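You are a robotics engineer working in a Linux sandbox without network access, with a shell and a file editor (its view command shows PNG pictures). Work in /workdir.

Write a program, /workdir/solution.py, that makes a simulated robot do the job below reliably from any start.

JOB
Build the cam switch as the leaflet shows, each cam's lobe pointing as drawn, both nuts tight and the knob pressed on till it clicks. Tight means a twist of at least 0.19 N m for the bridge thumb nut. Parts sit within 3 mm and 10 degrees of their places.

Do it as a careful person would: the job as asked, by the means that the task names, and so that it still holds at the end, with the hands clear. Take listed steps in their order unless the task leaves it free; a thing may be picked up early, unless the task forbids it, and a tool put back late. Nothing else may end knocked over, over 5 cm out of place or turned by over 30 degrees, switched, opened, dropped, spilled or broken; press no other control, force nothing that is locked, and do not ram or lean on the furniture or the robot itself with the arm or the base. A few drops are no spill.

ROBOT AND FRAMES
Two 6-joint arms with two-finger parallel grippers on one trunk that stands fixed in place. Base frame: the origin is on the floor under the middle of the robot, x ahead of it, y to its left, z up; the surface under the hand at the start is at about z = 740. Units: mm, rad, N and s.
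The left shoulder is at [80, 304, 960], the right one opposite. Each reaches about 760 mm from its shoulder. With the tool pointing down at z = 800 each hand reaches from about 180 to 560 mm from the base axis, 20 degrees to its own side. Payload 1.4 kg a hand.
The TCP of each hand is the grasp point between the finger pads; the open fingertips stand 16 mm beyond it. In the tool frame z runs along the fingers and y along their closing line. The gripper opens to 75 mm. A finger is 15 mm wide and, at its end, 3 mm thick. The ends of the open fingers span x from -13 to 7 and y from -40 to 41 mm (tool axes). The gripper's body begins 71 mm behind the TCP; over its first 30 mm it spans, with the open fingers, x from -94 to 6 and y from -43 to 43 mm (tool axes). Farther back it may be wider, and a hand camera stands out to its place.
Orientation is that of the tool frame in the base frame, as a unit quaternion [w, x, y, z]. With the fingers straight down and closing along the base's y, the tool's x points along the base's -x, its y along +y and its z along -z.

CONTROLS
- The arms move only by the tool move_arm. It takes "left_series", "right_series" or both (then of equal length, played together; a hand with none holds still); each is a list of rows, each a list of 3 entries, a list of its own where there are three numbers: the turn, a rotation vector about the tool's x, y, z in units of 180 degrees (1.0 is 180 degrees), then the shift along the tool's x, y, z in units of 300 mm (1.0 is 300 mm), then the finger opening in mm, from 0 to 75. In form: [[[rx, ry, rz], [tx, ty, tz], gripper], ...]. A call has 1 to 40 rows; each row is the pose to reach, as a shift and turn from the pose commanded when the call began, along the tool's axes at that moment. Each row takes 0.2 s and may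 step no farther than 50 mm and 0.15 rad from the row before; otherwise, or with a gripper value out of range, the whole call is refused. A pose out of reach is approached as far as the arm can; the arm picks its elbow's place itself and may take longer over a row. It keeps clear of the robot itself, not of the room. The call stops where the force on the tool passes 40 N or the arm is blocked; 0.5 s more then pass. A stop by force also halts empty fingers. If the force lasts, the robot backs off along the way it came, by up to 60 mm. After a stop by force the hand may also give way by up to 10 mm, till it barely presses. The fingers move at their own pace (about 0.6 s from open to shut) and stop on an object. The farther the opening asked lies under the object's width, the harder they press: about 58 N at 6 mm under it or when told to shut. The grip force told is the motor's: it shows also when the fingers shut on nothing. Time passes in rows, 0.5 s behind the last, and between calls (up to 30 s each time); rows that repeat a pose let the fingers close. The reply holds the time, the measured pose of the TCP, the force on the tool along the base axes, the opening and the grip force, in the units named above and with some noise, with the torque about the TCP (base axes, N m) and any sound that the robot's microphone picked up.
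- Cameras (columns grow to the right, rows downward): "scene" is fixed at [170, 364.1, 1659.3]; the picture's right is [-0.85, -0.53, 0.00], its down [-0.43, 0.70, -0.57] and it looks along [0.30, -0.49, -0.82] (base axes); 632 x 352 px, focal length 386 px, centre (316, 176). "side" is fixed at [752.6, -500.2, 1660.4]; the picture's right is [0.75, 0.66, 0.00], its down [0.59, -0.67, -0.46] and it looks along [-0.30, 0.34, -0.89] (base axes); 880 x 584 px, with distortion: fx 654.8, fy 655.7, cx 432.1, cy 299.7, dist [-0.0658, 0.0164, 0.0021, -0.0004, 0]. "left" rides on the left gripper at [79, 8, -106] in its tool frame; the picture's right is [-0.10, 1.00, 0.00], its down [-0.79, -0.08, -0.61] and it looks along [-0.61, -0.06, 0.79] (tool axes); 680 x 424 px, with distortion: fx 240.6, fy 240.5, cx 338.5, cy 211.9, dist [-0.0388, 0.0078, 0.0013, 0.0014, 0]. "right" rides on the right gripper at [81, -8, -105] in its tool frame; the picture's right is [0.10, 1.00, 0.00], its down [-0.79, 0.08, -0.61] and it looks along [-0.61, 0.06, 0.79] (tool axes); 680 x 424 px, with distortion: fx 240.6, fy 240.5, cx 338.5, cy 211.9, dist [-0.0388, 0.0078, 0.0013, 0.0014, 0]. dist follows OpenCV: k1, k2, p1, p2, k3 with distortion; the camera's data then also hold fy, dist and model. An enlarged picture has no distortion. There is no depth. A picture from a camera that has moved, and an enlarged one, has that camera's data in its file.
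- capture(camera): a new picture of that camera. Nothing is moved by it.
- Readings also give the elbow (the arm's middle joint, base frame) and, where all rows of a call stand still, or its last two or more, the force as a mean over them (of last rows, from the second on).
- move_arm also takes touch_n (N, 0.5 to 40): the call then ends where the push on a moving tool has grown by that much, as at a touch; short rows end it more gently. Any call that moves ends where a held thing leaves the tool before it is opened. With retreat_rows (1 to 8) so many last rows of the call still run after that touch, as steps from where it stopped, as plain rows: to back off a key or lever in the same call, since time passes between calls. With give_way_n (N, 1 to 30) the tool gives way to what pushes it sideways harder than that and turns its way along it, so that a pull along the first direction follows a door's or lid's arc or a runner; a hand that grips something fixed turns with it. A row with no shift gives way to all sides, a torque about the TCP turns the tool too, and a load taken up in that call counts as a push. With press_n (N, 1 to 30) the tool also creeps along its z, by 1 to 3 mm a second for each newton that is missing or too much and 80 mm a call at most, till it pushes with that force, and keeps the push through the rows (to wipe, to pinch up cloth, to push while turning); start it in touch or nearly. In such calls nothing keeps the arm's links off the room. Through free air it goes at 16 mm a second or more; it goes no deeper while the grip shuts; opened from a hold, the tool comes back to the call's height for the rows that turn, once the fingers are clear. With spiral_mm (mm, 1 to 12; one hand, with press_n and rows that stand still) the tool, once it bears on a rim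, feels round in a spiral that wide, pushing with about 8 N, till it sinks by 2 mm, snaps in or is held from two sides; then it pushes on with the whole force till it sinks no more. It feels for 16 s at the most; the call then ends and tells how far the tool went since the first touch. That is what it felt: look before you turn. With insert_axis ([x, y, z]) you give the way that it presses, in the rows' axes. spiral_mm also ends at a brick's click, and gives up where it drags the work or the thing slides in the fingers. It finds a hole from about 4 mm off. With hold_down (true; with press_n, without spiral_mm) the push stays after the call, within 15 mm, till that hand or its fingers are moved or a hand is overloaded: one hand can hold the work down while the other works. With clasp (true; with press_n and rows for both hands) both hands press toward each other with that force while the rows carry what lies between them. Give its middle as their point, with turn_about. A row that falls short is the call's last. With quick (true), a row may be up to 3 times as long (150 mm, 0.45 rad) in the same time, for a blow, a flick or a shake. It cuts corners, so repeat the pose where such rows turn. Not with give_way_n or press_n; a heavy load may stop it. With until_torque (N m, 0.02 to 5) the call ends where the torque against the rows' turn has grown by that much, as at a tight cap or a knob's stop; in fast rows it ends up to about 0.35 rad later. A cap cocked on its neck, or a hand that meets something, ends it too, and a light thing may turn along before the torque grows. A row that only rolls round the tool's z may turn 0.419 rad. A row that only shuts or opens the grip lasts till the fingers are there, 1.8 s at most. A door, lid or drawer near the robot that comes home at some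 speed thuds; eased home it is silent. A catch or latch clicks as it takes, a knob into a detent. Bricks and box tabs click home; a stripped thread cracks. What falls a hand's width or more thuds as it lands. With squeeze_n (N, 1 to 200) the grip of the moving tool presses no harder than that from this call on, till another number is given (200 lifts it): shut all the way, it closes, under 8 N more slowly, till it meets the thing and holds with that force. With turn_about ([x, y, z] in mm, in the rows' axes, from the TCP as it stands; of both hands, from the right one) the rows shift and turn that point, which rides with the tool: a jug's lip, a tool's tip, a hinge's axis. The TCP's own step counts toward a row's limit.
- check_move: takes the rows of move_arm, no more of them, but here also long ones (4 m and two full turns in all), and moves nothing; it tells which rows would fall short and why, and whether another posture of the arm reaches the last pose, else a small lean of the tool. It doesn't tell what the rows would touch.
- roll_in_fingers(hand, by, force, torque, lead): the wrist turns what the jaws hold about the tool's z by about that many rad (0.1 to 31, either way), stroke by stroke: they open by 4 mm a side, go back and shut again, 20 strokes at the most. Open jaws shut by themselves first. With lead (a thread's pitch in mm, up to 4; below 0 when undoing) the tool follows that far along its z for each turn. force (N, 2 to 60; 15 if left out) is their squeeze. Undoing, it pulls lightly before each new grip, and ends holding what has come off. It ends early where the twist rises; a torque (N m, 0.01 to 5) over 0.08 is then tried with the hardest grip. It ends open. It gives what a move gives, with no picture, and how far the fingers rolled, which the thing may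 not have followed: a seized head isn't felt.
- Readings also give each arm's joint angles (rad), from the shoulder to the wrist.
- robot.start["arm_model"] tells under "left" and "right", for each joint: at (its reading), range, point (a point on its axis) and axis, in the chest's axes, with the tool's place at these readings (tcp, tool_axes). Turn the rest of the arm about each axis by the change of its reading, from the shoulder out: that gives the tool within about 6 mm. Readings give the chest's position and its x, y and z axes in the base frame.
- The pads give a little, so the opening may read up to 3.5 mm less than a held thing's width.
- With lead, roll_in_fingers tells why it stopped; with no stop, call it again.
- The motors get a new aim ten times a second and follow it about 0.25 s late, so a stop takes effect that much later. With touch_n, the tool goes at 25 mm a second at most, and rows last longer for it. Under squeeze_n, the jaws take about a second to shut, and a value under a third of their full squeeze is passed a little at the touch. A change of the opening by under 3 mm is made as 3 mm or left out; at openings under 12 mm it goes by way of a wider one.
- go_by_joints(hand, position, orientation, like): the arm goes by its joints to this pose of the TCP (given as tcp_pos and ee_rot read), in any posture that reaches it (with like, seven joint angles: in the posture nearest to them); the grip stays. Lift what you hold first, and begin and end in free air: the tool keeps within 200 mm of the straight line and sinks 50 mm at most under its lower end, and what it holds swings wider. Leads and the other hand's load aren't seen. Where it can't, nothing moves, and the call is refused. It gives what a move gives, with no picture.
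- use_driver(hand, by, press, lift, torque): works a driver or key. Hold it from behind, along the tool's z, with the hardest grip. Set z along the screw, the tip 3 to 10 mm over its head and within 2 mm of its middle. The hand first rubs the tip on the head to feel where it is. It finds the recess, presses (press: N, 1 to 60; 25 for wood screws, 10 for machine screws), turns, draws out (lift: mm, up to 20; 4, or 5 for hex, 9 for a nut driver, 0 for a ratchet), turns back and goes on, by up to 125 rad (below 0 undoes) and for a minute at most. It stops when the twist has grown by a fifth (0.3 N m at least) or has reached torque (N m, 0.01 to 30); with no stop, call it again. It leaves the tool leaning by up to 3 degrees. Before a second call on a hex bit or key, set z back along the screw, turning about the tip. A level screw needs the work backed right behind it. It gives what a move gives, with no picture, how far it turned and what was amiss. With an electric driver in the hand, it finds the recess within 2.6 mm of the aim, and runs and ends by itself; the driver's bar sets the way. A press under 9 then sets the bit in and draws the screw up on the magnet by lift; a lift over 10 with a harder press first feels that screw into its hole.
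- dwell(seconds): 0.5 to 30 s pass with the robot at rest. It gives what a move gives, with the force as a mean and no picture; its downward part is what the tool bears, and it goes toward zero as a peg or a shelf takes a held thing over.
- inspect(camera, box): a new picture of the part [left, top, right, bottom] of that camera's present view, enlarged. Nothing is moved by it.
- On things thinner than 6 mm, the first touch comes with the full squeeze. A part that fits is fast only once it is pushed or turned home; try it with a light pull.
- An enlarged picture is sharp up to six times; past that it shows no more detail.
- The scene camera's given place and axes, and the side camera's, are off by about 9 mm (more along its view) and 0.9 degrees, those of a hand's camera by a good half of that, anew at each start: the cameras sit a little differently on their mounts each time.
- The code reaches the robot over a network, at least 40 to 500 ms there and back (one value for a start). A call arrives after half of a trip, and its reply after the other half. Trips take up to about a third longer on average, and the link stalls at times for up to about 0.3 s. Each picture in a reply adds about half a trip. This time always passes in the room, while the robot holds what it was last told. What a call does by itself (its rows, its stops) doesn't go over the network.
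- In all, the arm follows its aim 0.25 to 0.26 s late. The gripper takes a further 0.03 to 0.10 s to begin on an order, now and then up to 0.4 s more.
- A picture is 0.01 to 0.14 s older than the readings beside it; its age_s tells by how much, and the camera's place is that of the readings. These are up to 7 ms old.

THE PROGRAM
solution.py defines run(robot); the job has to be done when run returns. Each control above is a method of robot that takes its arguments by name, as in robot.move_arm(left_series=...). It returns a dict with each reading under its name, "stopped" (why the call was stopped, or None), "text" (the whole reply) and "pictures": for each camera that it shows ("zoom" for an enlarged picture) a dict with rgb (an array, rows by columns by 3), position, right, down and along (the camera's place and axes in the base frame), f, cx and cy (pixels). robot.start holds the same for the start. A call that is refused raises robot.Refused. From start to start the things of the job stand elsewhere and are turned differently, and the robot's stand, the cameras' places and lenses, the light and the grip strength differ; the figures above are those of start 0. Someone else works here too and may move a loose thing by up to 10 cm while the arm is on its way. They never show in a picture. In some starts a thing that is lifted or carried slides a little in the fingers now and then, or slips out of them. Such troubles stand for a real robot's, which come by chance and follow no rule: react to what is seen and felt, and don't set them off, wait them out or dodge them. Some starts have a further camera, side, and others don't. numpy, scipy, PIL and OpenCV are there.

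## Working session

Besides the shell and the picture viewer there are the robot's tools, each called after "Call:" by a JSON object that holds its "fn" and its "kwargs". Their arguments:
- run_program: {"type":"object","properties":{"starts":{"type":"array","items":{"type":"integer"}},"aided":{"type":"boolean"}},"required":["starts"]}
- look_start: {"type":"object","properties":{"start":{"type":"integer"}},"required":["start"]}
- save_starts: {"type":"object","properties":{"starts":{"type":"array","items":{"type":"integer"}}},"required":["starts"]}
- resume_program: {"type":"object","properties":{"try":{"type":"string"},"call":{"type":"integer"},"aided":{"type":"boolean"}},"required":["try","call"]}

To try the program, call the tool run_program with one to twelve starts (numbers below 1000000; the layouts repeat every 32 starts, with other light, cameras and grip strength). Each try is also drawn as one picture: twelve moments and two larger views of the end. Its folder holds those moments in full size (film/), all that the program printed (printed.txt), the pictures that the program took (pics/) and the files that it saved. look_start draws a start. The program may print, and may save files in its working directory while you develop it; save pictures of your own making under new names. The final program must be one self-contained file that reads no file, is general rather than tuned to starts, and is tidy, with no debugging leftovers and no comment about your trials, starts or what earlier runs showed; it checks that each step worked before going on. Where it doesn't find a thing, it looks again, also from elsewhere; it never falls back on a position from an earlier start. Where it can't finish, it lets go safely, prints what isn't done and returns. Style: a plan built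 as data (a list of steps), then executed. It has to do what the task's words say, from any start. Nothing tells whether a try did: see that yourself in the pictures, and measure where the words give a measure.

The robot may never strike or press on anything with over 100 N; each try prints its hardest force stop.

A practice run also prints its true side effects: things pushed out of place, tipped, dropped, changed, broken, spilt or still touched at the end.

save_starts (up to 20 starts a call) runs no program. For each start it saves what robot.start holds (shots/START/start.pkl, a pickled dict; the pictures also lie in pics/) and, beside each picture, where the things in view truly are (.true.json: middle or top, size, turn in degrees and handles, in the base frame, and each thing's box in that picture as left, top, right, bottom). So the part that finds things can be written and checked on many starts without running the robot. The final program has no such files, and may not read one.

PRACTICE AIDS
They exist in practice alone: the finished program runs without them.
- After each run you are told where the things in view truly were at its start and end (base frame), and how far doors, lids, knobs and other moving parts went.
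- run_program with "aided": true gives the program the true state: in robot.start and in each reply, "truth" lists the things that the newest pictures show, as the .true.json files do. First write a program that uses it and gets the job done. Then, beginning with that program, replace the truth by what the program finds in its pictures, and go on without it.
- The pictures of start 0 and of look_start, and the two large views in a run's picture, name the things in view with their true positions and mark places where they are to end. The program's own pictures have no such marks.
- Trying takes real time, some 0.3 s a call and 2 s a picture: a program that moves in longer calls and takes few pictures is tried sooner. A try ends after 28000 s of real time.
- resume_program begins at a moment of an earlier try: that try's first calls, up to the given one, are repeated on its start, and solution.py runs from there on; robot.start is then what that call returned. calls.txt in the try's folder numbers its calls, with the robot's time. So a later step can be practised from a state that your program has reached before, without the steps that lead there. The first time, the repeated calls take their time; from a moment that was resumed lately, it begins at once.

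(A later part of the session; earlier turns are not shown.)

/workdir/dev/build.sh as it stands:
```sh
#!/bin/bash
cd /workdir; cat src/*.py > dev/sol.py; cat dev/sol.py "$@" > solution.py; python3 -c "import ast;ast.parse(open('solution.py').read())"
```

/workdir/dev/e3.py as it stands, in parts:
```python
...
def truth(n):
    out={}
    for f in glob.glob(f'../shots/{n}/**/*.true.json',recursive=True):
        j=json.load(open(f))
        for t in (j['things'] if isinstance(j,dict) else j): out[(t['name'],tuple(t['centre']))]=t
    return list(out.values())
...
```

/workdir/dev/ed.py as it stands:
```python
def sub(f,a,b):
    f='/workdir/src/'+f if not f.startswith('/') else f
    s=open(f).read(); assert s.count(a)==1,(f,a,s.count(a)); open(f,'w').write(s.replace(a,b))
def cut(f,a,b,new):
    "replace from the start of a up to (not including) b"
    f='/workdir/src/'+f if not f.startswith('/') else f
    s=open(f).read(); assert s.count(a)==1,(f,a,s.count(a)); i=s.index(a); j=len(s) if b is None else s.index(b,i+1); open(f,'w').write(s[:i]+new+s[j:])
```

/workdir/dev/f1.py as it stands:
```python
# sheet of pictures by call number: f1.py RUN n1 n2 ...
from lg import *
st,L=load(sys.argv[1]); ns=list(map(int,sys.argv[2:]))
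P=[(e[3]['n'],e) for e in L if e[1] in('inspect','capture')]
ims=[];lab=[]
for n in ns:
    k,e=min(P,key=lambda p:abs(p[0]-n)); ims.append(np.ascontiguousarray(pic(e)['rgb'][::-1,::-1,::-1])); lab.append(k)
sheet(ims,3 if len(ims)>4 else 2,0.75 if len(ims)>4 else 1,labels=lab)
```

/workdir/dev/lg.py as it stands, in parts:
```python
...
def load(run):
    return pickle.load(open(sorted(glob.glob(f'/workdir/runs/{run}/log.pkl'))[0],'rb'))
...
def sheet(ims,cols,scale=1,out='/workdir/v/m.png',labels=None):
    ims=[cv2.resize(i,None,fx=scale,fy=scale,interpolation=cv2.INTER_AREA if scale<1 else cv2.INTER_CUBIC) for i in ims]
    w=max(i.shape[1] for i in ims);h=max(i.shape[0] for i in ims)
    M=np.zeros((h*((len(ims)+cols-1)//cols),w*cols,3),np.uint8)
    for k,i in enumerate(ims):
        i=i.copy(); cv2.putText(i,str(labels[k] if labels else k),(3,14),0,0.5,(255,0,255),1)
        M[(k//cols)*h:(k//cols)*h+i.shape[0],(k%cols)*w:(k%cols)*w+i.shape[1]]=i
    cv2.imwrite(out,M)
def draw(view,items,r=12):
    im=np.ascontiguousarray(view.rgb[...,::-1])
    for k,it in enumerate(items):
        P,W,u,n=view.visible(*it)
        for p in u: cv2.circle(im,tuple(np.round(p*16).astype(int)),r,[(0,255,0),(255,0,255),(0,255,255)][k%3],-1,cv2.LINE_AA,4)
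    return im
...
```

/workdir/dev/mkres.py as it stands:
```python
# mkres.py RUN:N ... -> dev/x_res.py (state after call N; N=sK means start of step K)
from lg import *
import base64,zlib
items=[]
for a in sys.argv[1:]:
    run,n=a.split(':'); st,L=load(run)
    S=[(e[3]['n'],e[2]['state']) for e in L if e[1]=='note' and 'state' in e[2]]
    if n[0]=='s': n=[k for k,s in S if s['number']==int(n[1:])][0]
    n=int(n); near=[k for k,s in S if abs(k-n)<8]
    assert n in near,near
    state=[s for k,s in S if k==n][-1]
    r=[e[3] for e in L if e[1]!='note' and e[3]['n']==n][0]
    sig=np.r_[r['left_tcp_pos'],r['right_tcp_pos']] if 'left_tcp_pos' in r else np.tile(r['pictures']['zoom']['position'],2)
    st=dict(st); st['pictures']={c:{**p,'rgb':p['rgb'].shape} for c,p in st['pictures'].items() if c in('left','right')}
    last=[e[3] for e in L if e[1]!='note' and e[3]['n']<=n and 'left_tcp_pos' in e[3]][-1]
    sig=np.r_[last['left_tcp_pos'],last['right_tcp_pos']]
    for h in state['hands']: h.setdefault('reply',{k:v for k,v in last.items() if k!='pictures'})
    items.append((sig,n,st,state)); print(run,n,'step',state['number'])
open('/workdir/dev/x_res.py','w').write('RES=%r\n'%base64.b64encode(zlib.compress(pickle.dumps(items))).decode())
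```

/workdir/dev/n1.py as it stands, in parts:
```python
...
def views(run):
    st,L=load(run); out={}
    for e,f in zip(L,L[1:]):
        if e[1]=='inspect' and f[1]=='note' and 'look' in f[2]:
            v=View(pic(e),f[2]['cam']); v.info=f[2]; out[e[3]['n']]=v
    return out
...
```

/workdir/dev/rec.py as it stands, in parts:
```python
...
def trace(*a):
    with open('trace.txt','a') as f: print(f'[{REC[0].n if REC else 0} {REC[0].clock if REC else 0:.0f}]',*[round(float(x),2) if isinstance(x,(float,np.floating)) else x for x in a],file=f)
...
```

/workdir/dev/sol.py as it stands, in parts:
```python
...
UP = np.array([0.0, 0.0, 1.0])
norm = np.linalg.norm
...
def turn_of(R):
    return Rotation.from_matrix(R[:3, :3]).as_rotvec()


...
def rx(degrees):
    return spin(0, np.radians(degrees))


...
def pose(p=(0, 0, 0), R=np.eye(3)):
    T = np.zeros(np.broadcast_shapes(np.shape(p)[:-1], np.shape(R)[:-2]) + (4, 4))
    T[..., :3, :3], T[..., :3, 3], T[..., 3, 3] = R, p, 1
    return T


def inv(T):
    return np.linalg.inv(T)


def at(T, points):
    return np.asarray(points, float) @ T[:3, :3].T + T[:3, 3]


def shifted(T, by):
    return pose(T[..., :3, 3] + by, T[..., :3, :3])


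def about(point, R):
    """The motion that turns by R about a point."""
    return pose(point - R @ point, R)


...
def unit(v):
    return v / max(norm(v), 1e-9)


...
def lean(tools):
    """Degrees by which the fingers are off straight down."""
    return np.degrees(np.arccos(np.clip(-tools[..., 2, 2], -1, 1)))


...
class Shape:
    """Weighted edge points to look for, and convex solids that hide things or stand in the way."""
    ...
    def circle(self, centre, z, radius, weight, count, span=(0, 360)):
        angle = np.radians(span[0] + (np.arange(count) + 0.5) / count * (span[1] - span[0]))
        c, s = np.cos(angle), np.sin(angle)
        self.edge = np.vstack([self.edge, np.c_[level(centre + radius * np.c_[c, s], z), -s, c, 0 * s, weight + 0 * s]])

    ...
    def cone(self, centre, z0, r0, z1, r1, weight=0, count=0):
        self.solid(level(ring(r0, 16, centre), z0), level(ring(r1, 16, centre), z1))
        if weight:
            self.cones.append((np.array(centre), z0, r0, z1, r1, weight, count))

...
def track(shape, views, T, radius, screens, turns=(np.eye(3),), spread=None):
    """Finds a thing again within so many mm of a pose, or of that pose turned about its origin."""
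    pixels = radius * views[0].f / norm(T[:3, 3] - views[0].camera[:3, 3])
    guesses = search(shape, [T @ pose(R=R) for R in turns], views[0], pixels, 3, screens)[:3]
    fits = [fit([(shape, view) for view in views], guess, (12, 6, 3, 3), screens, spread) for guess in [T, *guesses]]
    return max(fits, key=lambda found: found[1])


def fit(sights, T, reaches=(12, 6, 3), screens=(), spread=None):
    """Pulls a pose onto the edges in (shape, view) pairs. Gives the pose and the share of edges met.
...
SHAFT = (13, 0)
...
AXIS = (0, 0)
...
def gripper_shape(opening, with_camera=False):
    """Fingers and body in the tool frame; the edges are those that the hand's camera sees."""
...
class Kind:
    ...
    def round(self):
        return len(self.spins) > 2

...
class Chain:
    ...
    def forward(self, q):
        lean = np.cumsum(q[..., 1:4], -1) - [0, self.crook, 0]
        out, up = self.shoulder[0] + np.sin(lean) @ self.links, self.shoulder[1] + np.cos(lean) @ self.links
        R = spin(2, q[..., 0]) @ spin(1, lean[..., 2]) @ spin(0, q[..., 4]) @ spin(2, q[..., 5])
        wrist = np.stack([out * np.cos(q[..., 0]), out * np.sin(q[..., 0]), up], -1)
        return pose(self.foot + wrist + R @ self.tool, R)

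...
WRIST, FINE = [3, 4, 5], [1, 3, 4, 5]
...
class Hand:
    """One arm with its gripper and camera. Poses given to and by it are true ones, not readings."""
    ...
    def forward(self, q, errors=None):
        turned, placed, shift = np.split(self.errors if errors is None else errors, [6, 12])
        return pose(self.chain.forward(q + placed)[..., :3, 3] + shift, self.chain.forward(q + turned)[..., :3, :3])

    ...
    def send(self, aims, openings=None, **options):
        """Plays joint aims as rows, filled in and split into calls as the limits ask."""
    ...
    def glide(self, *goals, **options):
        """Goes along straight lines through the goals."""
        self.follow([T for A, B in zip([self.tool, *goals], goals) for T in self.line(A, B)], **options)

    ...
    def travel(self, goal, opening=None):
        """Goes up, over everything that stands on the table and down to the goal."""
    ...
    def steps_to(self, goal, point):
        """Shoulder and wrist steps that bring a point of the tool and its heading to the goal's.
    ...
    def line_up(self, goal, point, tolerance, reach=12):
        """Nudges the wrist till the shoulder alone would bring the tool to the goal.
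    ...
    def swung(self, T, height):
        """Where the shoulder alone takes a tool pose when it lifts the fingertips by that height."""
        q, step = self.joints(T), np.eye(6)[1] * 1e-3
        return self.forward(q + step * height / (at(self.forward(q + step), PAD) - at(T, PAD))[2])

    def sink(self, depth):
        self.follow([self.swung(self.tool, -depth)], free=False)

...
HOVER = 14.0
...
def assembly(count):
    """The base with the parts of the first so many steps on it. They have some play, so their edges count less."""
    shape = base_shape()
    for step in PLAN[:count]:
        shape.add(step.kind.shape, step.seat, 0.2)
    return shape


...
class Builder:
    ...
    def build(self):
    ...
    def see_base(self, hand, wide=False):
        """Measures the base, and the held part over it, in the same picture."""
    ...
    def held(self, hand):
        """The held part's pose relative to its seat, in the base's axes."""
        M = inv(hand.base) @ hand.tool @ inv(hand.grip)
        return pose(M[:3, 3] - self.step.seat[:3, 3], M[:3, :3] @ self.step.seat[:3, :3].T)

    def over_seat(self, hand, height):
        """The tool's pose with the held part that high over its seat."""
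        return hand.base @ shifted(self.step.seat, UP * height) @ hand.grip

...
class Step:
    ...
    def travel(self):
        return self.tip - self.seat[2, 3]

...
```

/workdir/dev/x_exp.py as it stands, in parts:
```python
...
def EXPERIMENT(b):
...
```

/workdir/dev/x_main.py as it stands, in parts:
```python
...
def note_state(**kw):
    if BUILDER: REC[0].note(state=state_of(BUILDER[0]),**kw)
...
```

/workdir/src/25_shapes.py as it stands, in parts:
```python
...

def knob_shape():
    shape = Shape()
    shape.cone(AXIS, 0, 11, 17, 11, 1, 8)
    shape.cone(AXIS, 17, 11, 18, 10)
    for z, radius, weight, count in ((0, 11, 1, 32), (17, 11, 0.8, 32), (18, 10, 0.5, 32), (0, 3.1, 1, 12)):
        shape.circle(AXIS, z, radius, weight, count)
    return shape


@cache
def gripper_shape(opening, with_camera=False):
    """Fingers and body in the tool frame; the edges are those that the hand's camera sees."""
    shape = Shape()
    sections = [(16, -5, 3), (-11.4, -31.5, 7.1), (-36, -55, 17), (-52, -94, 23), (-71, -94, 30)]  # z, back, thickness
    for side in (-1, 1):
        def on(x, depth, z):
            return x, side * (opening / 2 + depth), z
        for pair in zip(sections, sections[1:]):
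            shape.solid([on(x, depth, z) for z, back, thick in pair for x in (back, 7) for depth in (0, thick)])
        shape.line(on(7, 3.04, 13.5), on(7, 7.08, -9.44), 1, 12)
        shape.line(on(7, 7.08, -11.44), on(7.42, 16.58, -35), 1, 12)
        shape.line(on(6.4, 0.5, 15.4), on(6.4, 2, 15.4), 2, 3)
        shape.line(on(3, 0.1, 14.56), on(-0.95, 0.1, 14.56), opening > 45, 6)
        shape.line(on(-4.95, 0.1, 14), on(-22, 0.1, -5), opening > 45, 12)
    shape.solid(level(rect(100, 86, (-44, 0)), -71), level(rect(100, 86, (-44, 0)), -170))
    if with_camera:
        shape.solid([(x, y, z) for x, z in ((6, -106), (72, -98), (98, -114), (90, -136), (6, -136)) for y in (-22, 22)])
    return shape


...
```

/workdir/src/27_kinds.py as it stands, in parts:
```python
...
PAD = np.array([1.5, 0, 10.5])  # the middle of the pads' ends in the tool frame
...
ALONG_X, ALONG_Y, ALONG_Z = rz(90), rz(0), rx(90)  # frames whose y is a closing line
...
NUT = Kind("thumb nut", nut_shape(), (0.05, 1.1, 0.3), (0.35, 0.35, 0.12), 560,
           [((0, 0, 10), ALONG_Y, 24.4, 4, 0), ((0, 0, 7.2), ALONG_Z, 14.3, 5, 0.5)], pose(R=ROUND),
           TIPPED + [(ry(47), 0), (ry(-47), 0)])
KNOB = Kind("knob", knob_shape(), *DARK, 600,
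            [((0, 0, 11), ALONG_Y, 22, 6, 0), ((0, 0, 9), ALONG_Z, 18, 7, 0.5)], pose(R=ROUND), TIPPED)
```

```bash
cd /workdir
cd dev && cat > k1.py <<'E'
from lg import *
class R0:
    def __init__(s,st): s.start=st
for run in ['018_start0','018_start2','018_start9','018_start15','025_start0']:
    st,L=load(run)
    if run[:3]=='025': st=load('018_start0')[0]
    H={s:Hand(R0(st),s) for s in('left','right')}; D={s:[] for s in H}
    for e,f in zip(L,L[1:]):
        if e[1]=='move_arm' and f[1]=='note' and 'send' in f[2] and f[2]['ok']:
            s=f[2]['send']; h=H[s]; q=f[2]['q1']; T=h.chain.forward(q)
            J=np.array([np.r_[(X[:3,3]-T[:3,3])/1000,turn_of(X@inv(T))]/1e-4 for X in h.chain.forward(q+np.eye(6)*1e-4)])
            w=np.r_[e[3][s+'_force'],e[3][s+'_ft_torque']]
            D[s].append(np.r_[f[2]['aims'][-1]-q,-J@w])
    for s in D:
        if len(D[s])>10:
            d=np.array(D[s]); out=[]
            for j in range(6):
                A=np.c_[d[:,j],np.ones(len(d))]; x=np.linalg.lstsq(A,d[:,6+j],rcond=None)[0]; out.append((round(x[0],1),round(x[1],2),round(np.std(A@x-d[:,6+j]),2)))
            print(run,s,len(d),*[tuple(map(float,o)) for o in out])
E
python3 k1.py
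```

```text
018_start0 left 151 (21.6, -0.16, 0.41) (-25.3, -0.23, 0.82) (88.5, -0.46, 1.2) (-29.2, -0.33, 0.93) (-1.6, 0.05, 0.15) (-1.0, -0.04, 0.12)
018_start0 right 137 (36.5, -0.06, 0.27) (-13.8, 0.02, 0.65) (58.4, 0.04, 1.01) (-11.5, -0.03, 0.78) (0.7, 0.02, 0.1) (-1.2, -0.01, 0.12)
018_start2 left 163 (32.5, -0.1, 0.33) (-22.5, 0.3, 0.74) (60.4, 0.52, 1.13) (-19.3, 0.36, 0.88) (1.3, 0.01, 0.1) (5.4, 0.03, 0.18)
018_start2 right 170 (22.6, -0.03, 0.36) (62.1, -0.05, 0.64) (-0.9, -0.07, 1.01) (-0.4, -0.09, 0.74) (10.0, 0.02, 0.11) (10.4, -0.01, 0.09)
018_start9 left 194 (6.4, -0.03, 0.39) (-12.5, 0.19, 0.92) (47.8, 0.24, 1.38) (-17.0, 0.07, 1.04) (8.2, 0.01, 0.13) (3.1, -0.02, 0.17)
018_start9 right 94 (51.3, 0.07, 0.38) (-39.1, 0.09, 0.79) (17.5, 0.03, 1.32) (-14.2, -0.0, 1.04) (-6.4, -0.02, 0.13) (-6.6, 0.01, 0.16)
018_start15 left 572 (27.1, -0.07, 0.34) (27.6, 0.3, 1.0) (44.7, 0.41, 1.42) (-10.4, 0.2, 1.15) (9.0, 0.02, 0.1) (2.6, -0.03, 0.17)
018_start15 right 113 (110.1, 0.08, 0.55) (81.6, -0.03, 0.96) (87.7, -0.13, 1.22) (-13.6, -0.11, 0.97) (1.0, -0.0, 0.12) (3.2, 0.01, 0.18)
025_start0 right 18 (73.3, -0.03, 0.36) (-47.1, -0.24, 1.5) (140.0, 0.54, 1.57) (-46.5, 0.77, 2.35) (6.4, -0.08, 0.1) (12.4, -0.09, 0.27)
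```

```bash
cd /workdir && cp dev/x_exp.py dev/old_nut_exp.py && cat > dev/x_exp.py <<'E'
LIMIT=99
def EXPERIMENT(b):
    def thread(self,hand):
        step=self.step
        hand.travel(hand.swung(self.over_seat(hand, step.travel), HOVER))
        self.see_base(hand, wide=True)
        for patience in range(8):
            entry, point = self.over_seat(hand, step.travel - 0.5), inv(hand.grip)[:3, 3]
            steps, shifts = hand.steps_to(entry, point)
            gap = -shifts[1, 2]
            trace('gap', gap, self.held(hand)[:2, 3], np.degrees(turn_of(self.held(hand))))
            if not 3 < gap < HOVER + 6 or np.abs(steps[WRIST]).max() > np.radians(1.5):
                hand.glide(hand.swung(entry, 10 + max(0, 3 - gap) / 2), free=gap > 3)
            elif hand.line_up(entry, point, step.play * (1 + patience / 30), 0):
                hand.sink(gap + 9)
                self.see_base(hand,True)
                trace('entered', self.held(hand)[:3, 3] - UP * step.travel, np.degrees(turn_of(self.held(hand))),lean(hand.tool))
                note_state()
                break
            self.see_base(hand,True)
        raise Done
    Builder.thread=thread
    b.number=15
    b.build()
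E
cd dev; python3 mkres.py 018_start0:s13; ./build.sh dev/rec.py dev/x_main.py dev/x_res.py dev/x_exp.py
```

```text
018_start0 499 step 13
```

Call:
{"fn": "resume_program", "kwargs": {"try": "018_start0", "call": 499}}

```text
start 0: the program ran to its end; ended at 886 s after 38 calls; force stops 0; side effects: cs knob is still touched; picture: runs/026_start0/film.png
truly, at the start (base frame, mm): cam switch base middle [502.0, -123.0, 789.0], turned -94.0 degrees; fibre barrier middle [550.0, 183.0, 757.0], turned -90.0 degrees; lever switch middle [665.0, 189.0, 745.0], turned 38.0 degrees; red cam middle [474.0, -306.0, 756.0], turned -25.0 degrees; fibre barrier middle [550.0, 131.0, 757.0], turned -90.0 degrees; lever switch middle [665.0, 109.0, 745.0], turned -117.0 degrees; yellow cam middle [460.0, -427.0, 756.0], turned 31.0 degrees; fibre barrier middle [550.0, 79.0, 757.0], turned -90.0 degrees; lever switch middle [424.0, 190.0, 747.0], turned 0.0 degrees; blue cam middle [562.0, -442.0, 752.0], turned -124.0 degrees; fibre barrier middle [550.0, 27.0, 757.0], turned -90.0 degrees; lever switch middle [480.0, 28.0, 753.0], turned -90.0 degrees; white cam middle [541.0, -273.0, 756.0], turned 0.0 degrees; switch bridge middle [603.0, -335.0, 752.0], turned -90.0 degrees; bridge thumb nut middle [437.0, 256.0, 747.0], turned -125.0 degrees; bridge thumb nut middle [603.0, 58.0, 755.0], turned 118.0 degrees
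truly, at the end (base frame, mm): cam switch base middle [502.0, -124.0, 789.0], turned -94.0 degrees; fibre barrier middle [503.0, -107.0, 804.0], turned -95.0 degrees; lever switch middle [504.0, -105.0, 812.0], turned -94.0 degrees; red cam middle [505.0, -137.0, 764.0], turned -4.0 degrees; fibre barrier middle [503.0, -107.0, 774.0], turned -95.0 degrees; lever switch middle [504.0, -105.0, 797.0], turned -95.0 degrees; yellow cam middle [498.0, -136.0, 779.0], turned 176.0 degrees; fibre barrier middle [504.0, -106.0, 789.0], turned -95.0 degrees; lever switch middle [503.0, -105.0, 766.0], turned -94.0 degrees; blue cam middle [501.0, -140.0, 794.0], turned -94.0 degrees; fibre barrier middle [504.0, -107.0, 758.0], turned -94.0 degrees; lever switch middle [504.0, -105.0, 781.0], turned -94.0 degrees; white cam middle [497.0, -137.0, 810.0], turned 175.0 degrees; switch bridge middle [502.0, -123.0, 823.0], turned -95.0 degrees; bridge thumb nut middle [437.0, 256.0, 747.0], turned -125.0 degrees; bridge thumb nut middle [603.0, 58.0, 755.0], turned 118.0 degrees
['stopped', 'text', 'clock', 'left_tcp_pos', 'left_ee_rot', 'left_force', 'left_ft_torque', 'left_gripper_width', 'left_grasp_force', 'left_joint angles', 'left_elbow', 'right_tcp_pos', 'right_ee_rot', 'right_force', 'right_ft_torque', 'right_gripper_width', 'right_grasp_force', 'right_joint angles', 'right_elbow', 'chest position', 'chest axes', '1.31 times; it has an f, cx and cy of its own', 'pictures', 'arm_model'] ['zoom'] 1.31 times; it has an f, cx and cy of its own
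resumed at 499 sig miss 0.479583152331221
Step 16, knob: it is no longer where it was seen
real 125 cpu 15 88
```

```bash
cd /workdir && cat runs/026_start0/trace.txt | cut -c1-200 | grep -v lineup | tail -42
```

```text
[499 0] === step 15 knob
[502 830] spot knob [ 448.69 -476.45  753.  ] 0.53 True
[502 830] fetch knob right [np.float64(inf), np.float64(4.2)] [ 452.26 -479.13  752.85] 178.29 47.72 38.0
[504 836] again 0.51 [ 5.04  1.3  -3.21] [ 1.01 -1.41  0.82]
[506 840] again 0.53 [ 1.77 -1.35 -0.05] [-0.64 -0.02  0.65]
[509 843] again 0.5 [ 0.06  0.77 -0.19] [ 0.24 -0.19 -4.21]
[512 848] spot knob [ 449.18 -475.58  753.  ] 0.54 True
[512 848] fetch knob right [np.float64(inf), np.float64(0.0)] [ 452.26 -478.63  736.44] 1.78 16.69 38.0
[514 854] again 0.6 [-0.46  0.49 -0.7 ] [ 0.94 -0.22  9.02]
[516 858] again 0.5 [ 0.02  0.97 -0.03] [  0.13   0.09 -12.07]
[519 862] again 0.51 [ 0.19  0.24 -0.08] [-0.06 -0.06 -0.15]
[520 865] sunk 8.2 [ 0.95 -0.95  0.41]
[521 866] closed 22.8 58.0
[523 868]  grip 0.54 22.8 [ 1.5  -0.12 -1.41] [-0.42 -1.21 -0.43]
[523 868] route 15 right 0.0 0.0 2.0
[526 874]  base 0.63 [5.13 3.08 0.88] [ 0.11  0.04 -0.26]
[526 874]  grip 0.51 22.8 [ 0.15  0.2  -0.19] [ 0.09 -0.29 -0.16]
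[526 874] gap 14.02 [-1.55 -1.59] [1.57 0.67 0.72]
[531 879]  base 0.63 [-0.56  0.94 -0.39] [ 0.07 -0.06  0.03]
[531 879]  grip 0.5 22.8 [-0.11 -0.11  0.11] [  0.04  -0.04 -12.64]
[531 879] gap 14.03 [-1.3   4.24] [ 2.94  0.54 -0.17]
[534 881]  base 0.61 [0.11 0.21 0.05] [-0.02  0.    0.01]
[534 881]  grip 0.52 22.8 [ 0.1   0.09 -0.1 ] [ -0.01   0.18 -12.41]
[534 881] gap 14.03 [-1.71  3.68] [ 2.85  0.86 -0.1 ]
[537 885]  base 0.62 [-0.59  0.1   0.22] [-0.29  0.    0.12]
[537 885]  grip 0.54 22.8 [ 0.02  0.   -0.02] [-0.04 -0.1  -0.08]
[537 885] entered [ 1.02  0.37 -8.34] [ 1.   -0.55 -0.23] 17.67
```

```bash
cd /workdir/dev && python3 f1.py 026_start0 502 509 516 523 534 537
```

```text
(no output)
```

View /workdir/v/m.png

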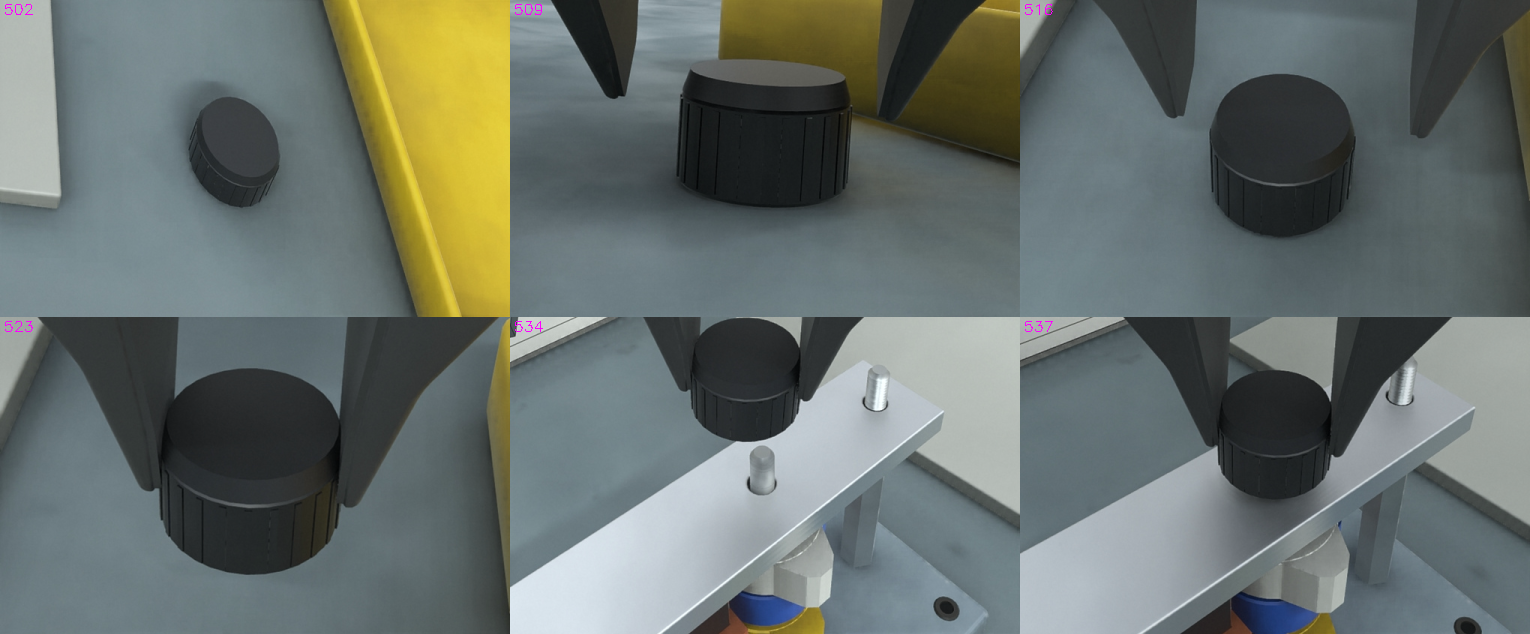

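```bash
cd /workdir/dev && cat > n6.py <<'E'
from n1 import *
def knob(p):
    R,z1,H,rt,r1,r0=p
    shape = Shape()
    shape.cone(AXIS, 0, R, z1, R, 1, 8)
    shape.cone(AXIS, z1, r1, H, rt, 1, 3)
    shape.circle(AXIS,0,r0,1,32); shape.circle(AXIS,z1,r1+.02,.7,32); shape.circle(AXIS,H,rt,1,32)
    return shape
V=views('026_start0'); S=[]
p=np.array([12.2,13.5,17,10.9,12.,12.2])
for n,g in ((502,[452,-479,738]),(504,[454,-479,738]),(509,[454,-479,738]),(514,[452,-478,738]),(516,[452,-478,738]),(523,0),(534,0),(537,0)):
    v=V[n]; i=v.info; scr=[(gripper_shape(round(i['width']*2)/2),i['tool'])]
    g=i['tool']@inv(i['grip']) if i['grip'] is not None else pose(g)
    T,s=max([track(knob(p),[v],about(v.camera[:3,3],np.eye(3))@shifted(g,unit(g[:3,3]-v.camera[:3,3])*d),8,scr) for d in (0,6,12)],key=lambda f:f[1]); S.append([v,T,scr]); print(n,s,T[:3,3])
def score(p,keep=False):
    sh=knob(p); t=0
    for it in S:
        T,s=fit([(sh,it[0])],it[1],(5,3,3),it[2]); t+=s
        if keep: it[1]=T
    return t/len(S)
best=score(p,True)
for st in (.6,.4,.3,.2,.2,.1,.1,.05):
    for k in range(1,6):
        for d in (st,-st):
            q=p.copy(); q[k]+=d; s=score(q)
            if s>best: p,best=q,s; score(p,True)
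    print(p,best)
sh=knob(p)
sheet([draw(v,[(sh,T,scr)],20)[::-1,::-1] for v,T,scr in [S[k] for k in (0,2,4,7)]],2,.8)
for v,T,scr in S: print(T[:3,3],(inv(T)@v.info['tool'])[:3,3],lean(T@pose(R=rx(180))),fit([(sh,v)],T,(3,),scr)[1])
v,T,scr=S[-1]
B,s=track(assembly(13),[V[536],v],v.info['base'],5,scr+[(sh,T)])
M=inv(B)@T; eye=at(inv(B),v.camera[:3,3]); print(s,M[:3,3],eye)
d=M[:3,3]-eye; k=((np.array(SHAFT)-eye[:2])@d[:2])/(d[:2]@d[:2]); print('scale',k,eye+k*d)
E
python3 n6.py; grep -h -i -A0 "knob" ../shots/*/pics/*.true.json | head -3; python3 - <<'E'
from e3 import *
for n in range(32):
    print(n,[(t['name'][-4:],t['size'],t['tilt'],t['centre'][2]) for t in truth(n) if 'knob' in t['name'] or ('nut' in t['name'] and t['tilt']>5)])
E
```

```text
502 0.6899069544189828 [ 454.86 -480.57  732.94]
504 0.6784183980260241 [ 455.96 -477.4   733.18]
509 0.6774519109172706 [ 456.05 -476.82  732.92]
514 0.7185567255188164 [ 452.28 -478.01  735.5 ]
516 0.6096878872617105 [ 453.17 -476.96  734.89]
523 0.5738993349911901 [ 452.58 -477.79  773.66]
534 0.4927475886027966 [ 508.41 -132.13  845.67]
537 0.5007497582892332 [ 504.36 -134.46  823.51]
[12.2 13.5 17.  10.9 12.  11.6] 0.7350007161732982
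[12.2 13.5 17.  10.9 12.  11.2] 0.7446958819689778
[12.2 13.5 17.  10.9 12.  10.9] 0.7466527094820332
[12.2 13.5 17.  10.9 12.  10.9] 0.7492583512567574
[12.2 13.5 17.  10.9 12.  10.9] 0.7492583512567574
[12.2 13.5 17.  10.9 12.  10.9] 0.7492583512567574
[12.2 13.5 17.  10.9 12.  10.9] 0.7492583512567574
[12.2  13.45 17.   10.95 12.05 10.9 ] 0.7584502910997643
[ 451.61 -478.74  736.68] [-66.7  101.82 259.66] 0.8398800794239706 0.813895447771953
[ 456.06 -477.47  733.11] [-6.22  2.55 57.41] 0.39746721859358025 0.8294647313776495
[ 456.14 -476.88  732.9 ] [ 0.07  2.37 24.86] 0.5413970712043646 0.7986211863295144
[ 452.38 -478.    735.18] [-0.84 -0.42 59.92] 0.6888413274711146 0.8216297397416573
[ 453.06 -477.    734.86] [ 2.32 -2.24 30.55] 0.24041446593676669 0.707383352972885
[ 452.89 -477.74  773.38] [-1.14 -0.01 22.73] 0.4746635480161275 0.7547817192305383
[ 504.66 -129.16  848.48] [-0.82 -0.83 22.83] 3.3026351795538034 0.6452137645370413
[ 500.76 -131.33  826.86] [-0.65 -0.75 22.67] 1.0690726319845187 0.6971667997668698
0.6828252304319062 [13.1  -0.43 86.69] [-56.82 -79.83 191.28]
scale 1.0024517021352375 [13.27 -0.24 86.44]
0 []
1 []
2 [(' nut', [25.0, 24.0, 15.0], 49, 751.0)]
3 [(' nut', [25.0, 24.0, 15.0], 11, 749.0)]
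4 [(' nut', [25.0, 24.0, 15.0], 90, 752.0)]
5 []
6 []
7 []
8 [(' nut', [25.0, 24.0, 15.0], 10, 749.0), (' nut', [25.0, 24.0, 15.0], 90, 752.0)]
9 []
10 []
11 [(' nut', [25.0, 24.0, 15.0], 11, 749.0)]
12 [(' nut', [25.0, 24.0, 15.0], 50, 751.0)]
13 []
14 [(' nut', [25.0, 24.0, 15.0], 11, 749.0)]
15 []
16 []
17 []
18 []
19 []
20 [(' nut', [25.0, 24.0, 15.0], 49, 751.0)]
21 []
22 [(' nut', [25.0, 24.0, 15.0], 90, 752.0)]
23 []
24 []
25 []
26 []
27 []
28 [(' nut', [25.0, 24.0, 15.0], 50, 751.0)]
29 [(' nut', [25.0, 24.0, 15.0], 62, 752.0)]
30 []
31 []
```

View /workdir/v/m.png

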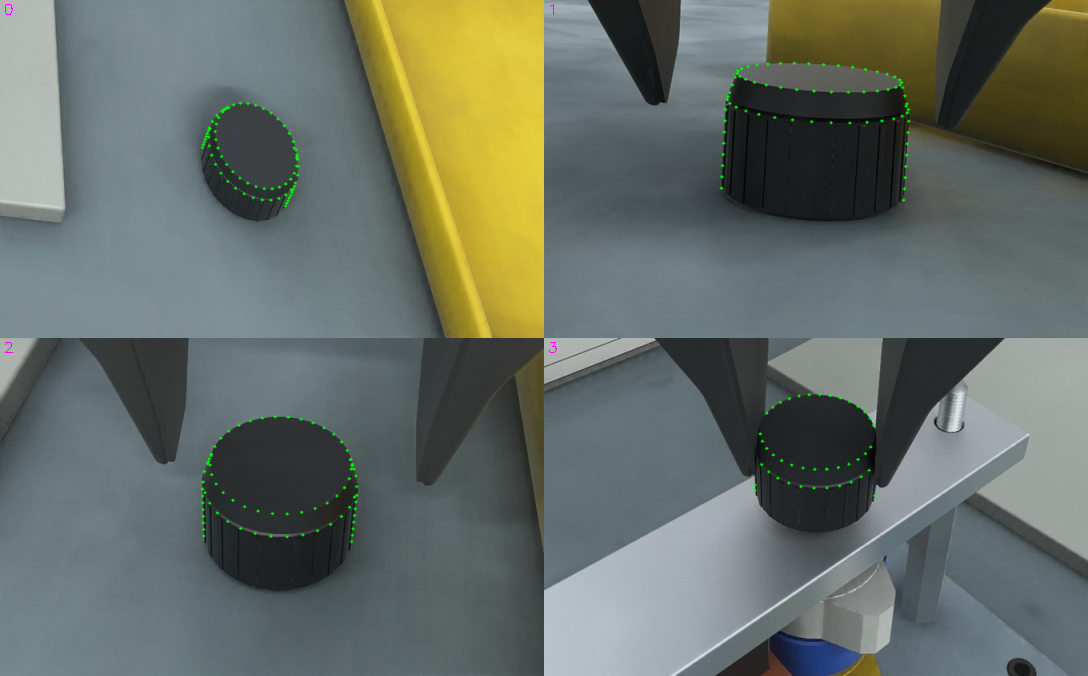

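```bash
cd /workdir/dev && python3 - <<'E'
s=open('n6.py').read()
s=s.replace("R,z1,H,rt,r1,r0=p","R,z1,H,rt,r1=p").replace("shape.circle(AXIS,0,r0,1,32)","shape.circle(AXIS,0,R,1.3,32)").replace("[12.2,13.5,17,10.9,12.,12.2]","[12.2,13.3,16.8,10.95,12.05]").replace("range(1,6)","range(1,5)")
s=s.replace("shape.cone(AXIS, z1, r1, H, rt, 1, 3)","shape.cone(AXIS, z1, r1, H, rt, 1, 2)").replace("shape.circle(AXIS,z1,r1+.02,.7,32)","shape.circle(AXIS,z1,R,.7,32)")
s=s.replace("best=score(p,True)\n","for z in (-1.2,-.8,-.4,0,.4,.8,1.2): print(z,score(p+[0,z,z,0,0]))\np+=np.array([0,1,1,0,0])*max((-1.2,-.8,-.4,0,.4,.8,1.2),key=lambda z:score(p+[0,z,z,0,0]))\nbest=score(p,True)\n",1)
open('n6.py','w').write(s)
E
python3 n6.py | tail -26
```

```text
537 0.5478597306114394 [ 503.99 -134.49  823.87]
-1.2 0.6285201812583358
-0.8 0.6578555734642075
-0.4 0.6381938746578131
0 0.5884782407863577
0.4 0.5584529091348521
0.8 0.5054835157323379
1.2 0.4750870885215918
[12.2  13.1  15.4  10.95 12.65] 0.6898652856613734
[12.2  12.7  15.4  10.95 13.05] 0.7332383172868633
[12.2  13.   15.4  10.95 13.05] 0.7430228224610451
[12.2  13.   15.2  10.95 13.25] 0.7488472795157554
[12.2  13.   15.2  10.95 13.25] 0.7488472795157554
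[12.2  13.   15.2  11.05 13.15] 0.7511214627055404
[12.2  13.   15.3  11.05 13.15] 0.7531551416164162
[12.2  13.   15.3  11.05 13.15] 0.7531551416164162
[ 453.55 -480.12  734.83] [-55.56 106.07 263.39] 0.7168806144531913 0.7815527819565143
[ 455.95 -477.35  734.85] [-6.62  1.79 55.64] 0.49270730842083077 0.7814227374305083
[ 457.69 -477.91  734.05] [-0.82  2.03 23.76] 2.3821434132006547 0.5398092872004485
[ 453.27 -477.93  735.9 ] [-1.46 -0.79 59.19] 0.5969907934763851 0.8167840661174743
[ 453.43 -476.93  736.13] [ 2.29 -1.68 29.31] 0.3686767204360756 0.7261182285049266
[ 453.38 -477.65  774.62] [-1.66 -0.07 21.48] 0.45951575707172876 0.8219289317457196
[ 505.07 -129.66  849.6 ] [-1.2  -1.39 21.72] 3.358068876445005 0.7526653359394747
[ 501.32 -131.9   827.82] [-1.35 -1.32 21.72] 0.9856763510775652 0.7702570256520405
0.6823046483037014 [13.62  0.17 87.64] [-56.84 -79.82 191.27]
scale 0.9949257362248397 [13.26 -0.23 88.16]
```

View /workdir/v/m.png

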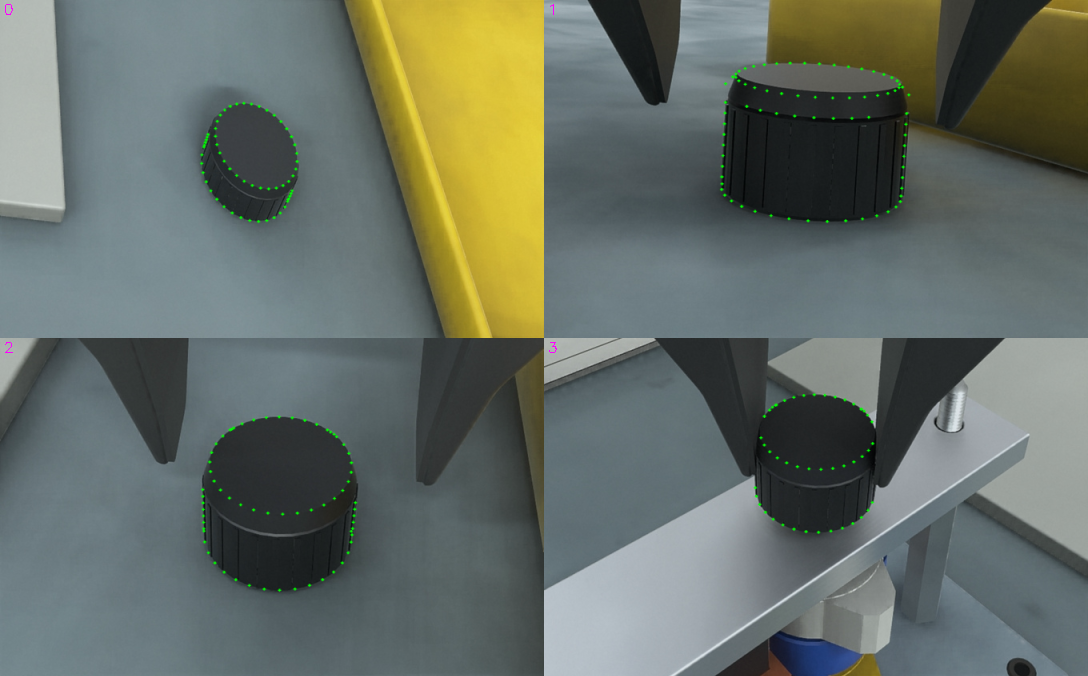

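```bash
cd /workdir/dev && sed -i 's/range(1,5)/range(1,4)/' n6.py && python3 n6.py | tail -13
```

```text
[12.2  12.6  15.3  10.95 12.05] 0.7177533988823559
[12.2  12.5  15.2  10.95 12.05] 0.7209143700189814
[12.2  12.45 15.25 11.   12.05] 0.7263264038710292
[ 453.18 -479.84  735.73] [-52.82 106.71 262.61] 0.5548908986926469 0.769907639358212
[ 455.6  -477.09  735.1 ] [-4.92  4.04 55.4 ] 0.4844097370919905 0.7397719366297516
[ 457.68 -477.9   734.08] [ 0.9   2.03 23.73] 2.529830710929022 0.5210909414358194
[ 453.1  -477.93  736.17] [-1.32 -0.63 58.93] 0.5361306751777695 0.8092066821938856
[ 453.62 -476.91  736.22] [ 2.63 -2.35 29.13] 1.8203508841362726 0.6633422019473328
[ 453.26 -477.67  774.81] [-1.48  0.12 21.29] 0.33407930912158085 0.7768407009322983
[ 504.86 -129.46  849.94] [-0.98 -1.15 21.38] 3.398034127268517 0.7375789930194857
[ 501.15 -131.72  828.12] [-1.13 -1.12 21.42] 1.0594409010287267 0.7572884423932882
0.6828252304319062 [13.46 -0.02 87.95] [-56.82 -79.83 191.28]
scale 0.9972744223100217 [13.27 -0.24 88.23]
```

View /workdir/v/m.png

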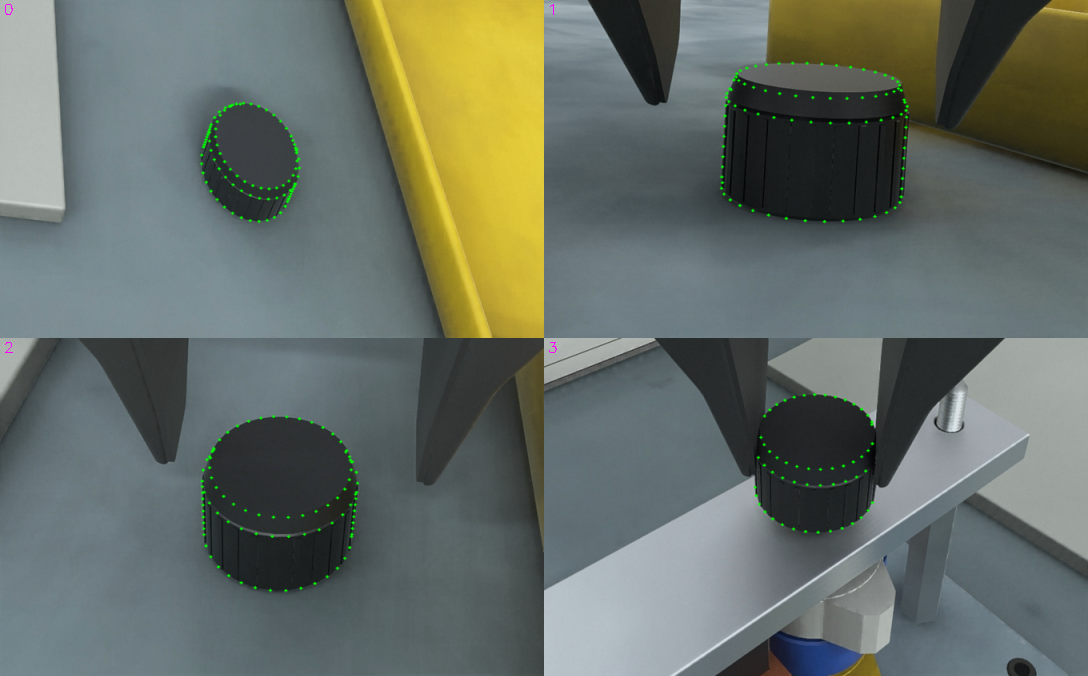

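```bash
cd /workdir/dev && python3 - <<'E'
s=open('n6.py').read()
i=s.index('def knob'); j=s.index("V=views")
s=s[:i]+'''def knob(p):
    R,z1,H,rt,r0,z0,r1=p
    shape = Shape()
    shape.cone(AXIS, 0, r0, z0, 12)
    shape.cone(AXIS, z0, 12, z1, 12); shape.cones.append((np.array(AXIS),z0,R,z1,R,1,8))
    shape.cone(AXIS, z1, 12, H, rt, 1, 2)
    shape.circle(AXIS,0,r0,1,32); shape.circle(AXIS,z0,12.05,.5,32); shape.circle(AXIS,z1,12.05,.7,32); shape.circle(AXIS,H,rt,1,32)
    return shape
'''+s[j:]
s=s.replace("[12.2,13.3,16.8,10.95,12.05]","[12.2,12.6,16,10.95,11.5,.7,12]").replace("range(1,4)","range(0,6)")
s=s.replace("[0,z,z,0,0]","[0,z,z,0,0,0,0]").replace("[0,1,1,0,0]","[0,1,1,0,0,0,0]").replace("(.6,.4,.3,.2,.2,.1,.1,.05)","(.2,.2,.1,.1,.05)").replace("if s>best:","if s>best and q[4]>11.2 and q[5]>.3:")
open('n6.py','w').write(s)
E
python3 n6.py | tail -13
```

```text
[12.2  12.4  16.   10.95 11.5   0.7  12.  ] 0.7644307815992453
[12.2  12.4  16.   10.95 11.5   0.7  12.  ] 0.7644307815992453
[12.2  12.4  15.95 10.95 11.5   0.7  12.  ] 0.7669690378607884
[ 451.57 -478.7   737.93] [-52.7  108.95 258.71] 0.6825606497452049 0.8140144342052986
[ 456.12 -477.53  734.14] [-6.18  2.83 56.38] 0.4897731081990146 0.8144576405726706
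[ 456.25 -476.96  733.93] [ 1.71  1.62 23.84] 0.5325952257998099 0.7381147741652127
[ 452.21 -478.01  736.45] [-0.62 -0.48 58.64] 0.7009712692219404 0.8320441997027864
[ 452.64 -477.08  736.24] [ 2.61 -2.26 29.19] 0.5328637417556266 0.6967529810316823
[ 452.71 -477.75  774.57] [-0.98 -0.01 21.54] 0.5593321110761854 0.7683879585827182
[ 504.4  -128.98  849.74] [-0.47 -0.77 21.56] 3.310852855535336 0.7258344991201895
[ 500.54 -131.14  828.09] [-0.54 -0.58 21.44] 0.9111248767265288 0.7384903465928769
0.6828252304319062 [12.93 -0.67 87.93] [-56.82 -79.83 191.28]
scale 1.0051814549990021 [13.29 -0.26 87.39]
```

View /workdir/v/m.png

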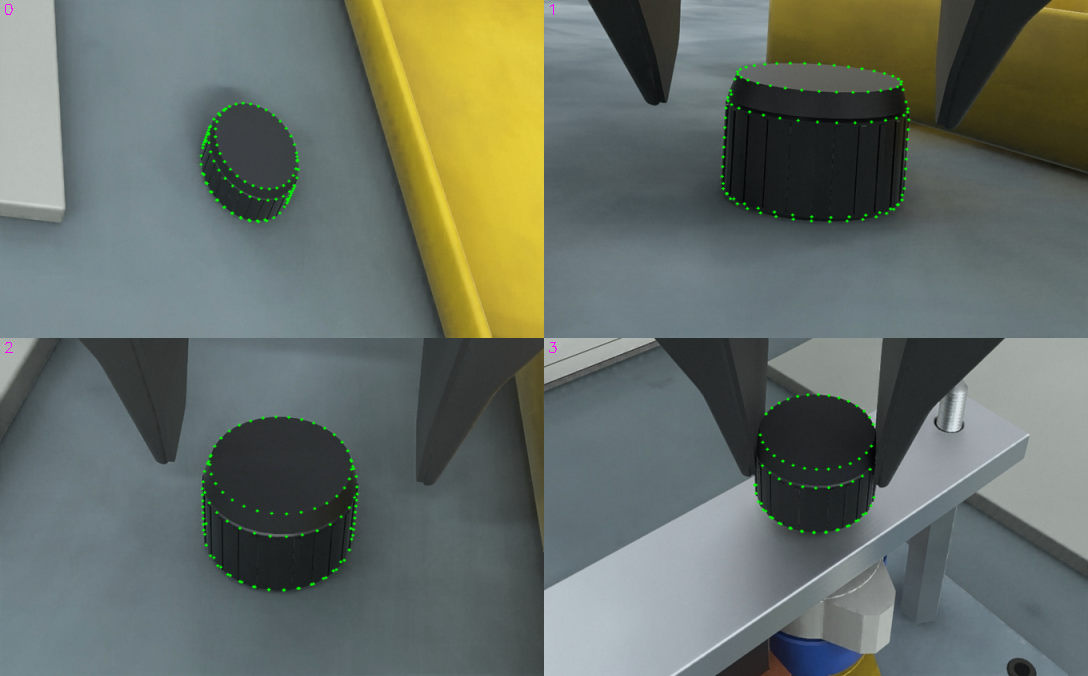

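```bash
cd /workdir && python3 - <<'E'
import sys; sys.path.insert(0,'dev')
from ed import *
cut('25_shapes.py','def knob_shape','@cache\ndef gripper_shape','''def knob_shape():
    shape = Shape()
    shape.cone(AXIS, 0, 11.55, 0.7, 12.05)
    shape.cone(AXIS, 0.7, 12.25, 12.45, 12.25, 1, 8)
    shape.cone(AXIS, 12.45, 12.05, 16, 11, 1, 2)
    for z, radius, weight, count in ((0, 11.55, 1, 32), (0.7, 12.15, 0.5, 32), (12.45, 12.15, 0.7, 32), (16, 11, 1, 32),
                                     (0, 3.3, 1, 12)):
        shape.circle(AXIS, z, radius, weight, count)
    return shape


''')
sub('27_kinds.py','[((0, 0, 11), ALONG_Y, 22, 6, 0), ((0, 0, 9), ALONG_Z, 18, 7, 0.5)]','[((0, 0, 9), ALONG_Y, 24.4, 3.5, 0), ((0, 0, 8), ALONG_Z, 16, 7, 0.5)]')
sub('27_kinds.py','[((0, 0, 10), ALONG_Y, 24.4, 4, 0), ((0, 0, 7.2), ALONG_Z, 14.3, 5, 0.5)]','[((0, 0, 10), ALONG_Y, 25, 4, 0), ((0, 0, 7.4), ALONG_Z, 14.8, 5, 0.5)]')
E
cat > dev/x_exp.py <<'E'
LIMIT=99
def EXPERIMENT(b):
    hand=b.hands[1]; b.see_base(hand,True); trace(b.held(hand)[:3,3])
    q0=hand.q; K=np.array([80,80,80,10,10,10.])
    p=lambda q:at(hand.chain.forward(q),PAD)
    J=np.array([(p(q0+d)-p(q0))/1e-4/1000 for d in np.eye(6)*1e-4])
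    for F in (3,6,9,12,16,20,25,30,35,40,45):
        aim=q0+J@[0,0,-F]/K
        ok=hand.send([aim]*4)
        trace('F',F,ok,'aim',np.degrees(aim-q0),'q',np.degrees(hand.q-q0),hand.reply['right_force'],hand.reply['right_ft_torque'],[l for l in hand.reply['text'].split('\n') if not l.startswith(('left','right','chest','clock'))])
        b.see_base(hand,True); trace('held',b.held(hand)[:3,3],np.degrees(turn_of(b.held(hand)))); note_state()
        if not ok or 'click' in hand.reply['text'] or norm(hand.q-q0)>0.12: break
    hand.send([hand.q]*3); b.see_base(hand,True); trace('held',b.held(hand)[:3,3])
    raise Done
E
cd dev; python3 mkres.py 026_start0:537; ./build.sh dev/rec.py dev/x_main.py dev/x_res.py dev/x_exp.py
```

```text
026_start0 537 step 15
```

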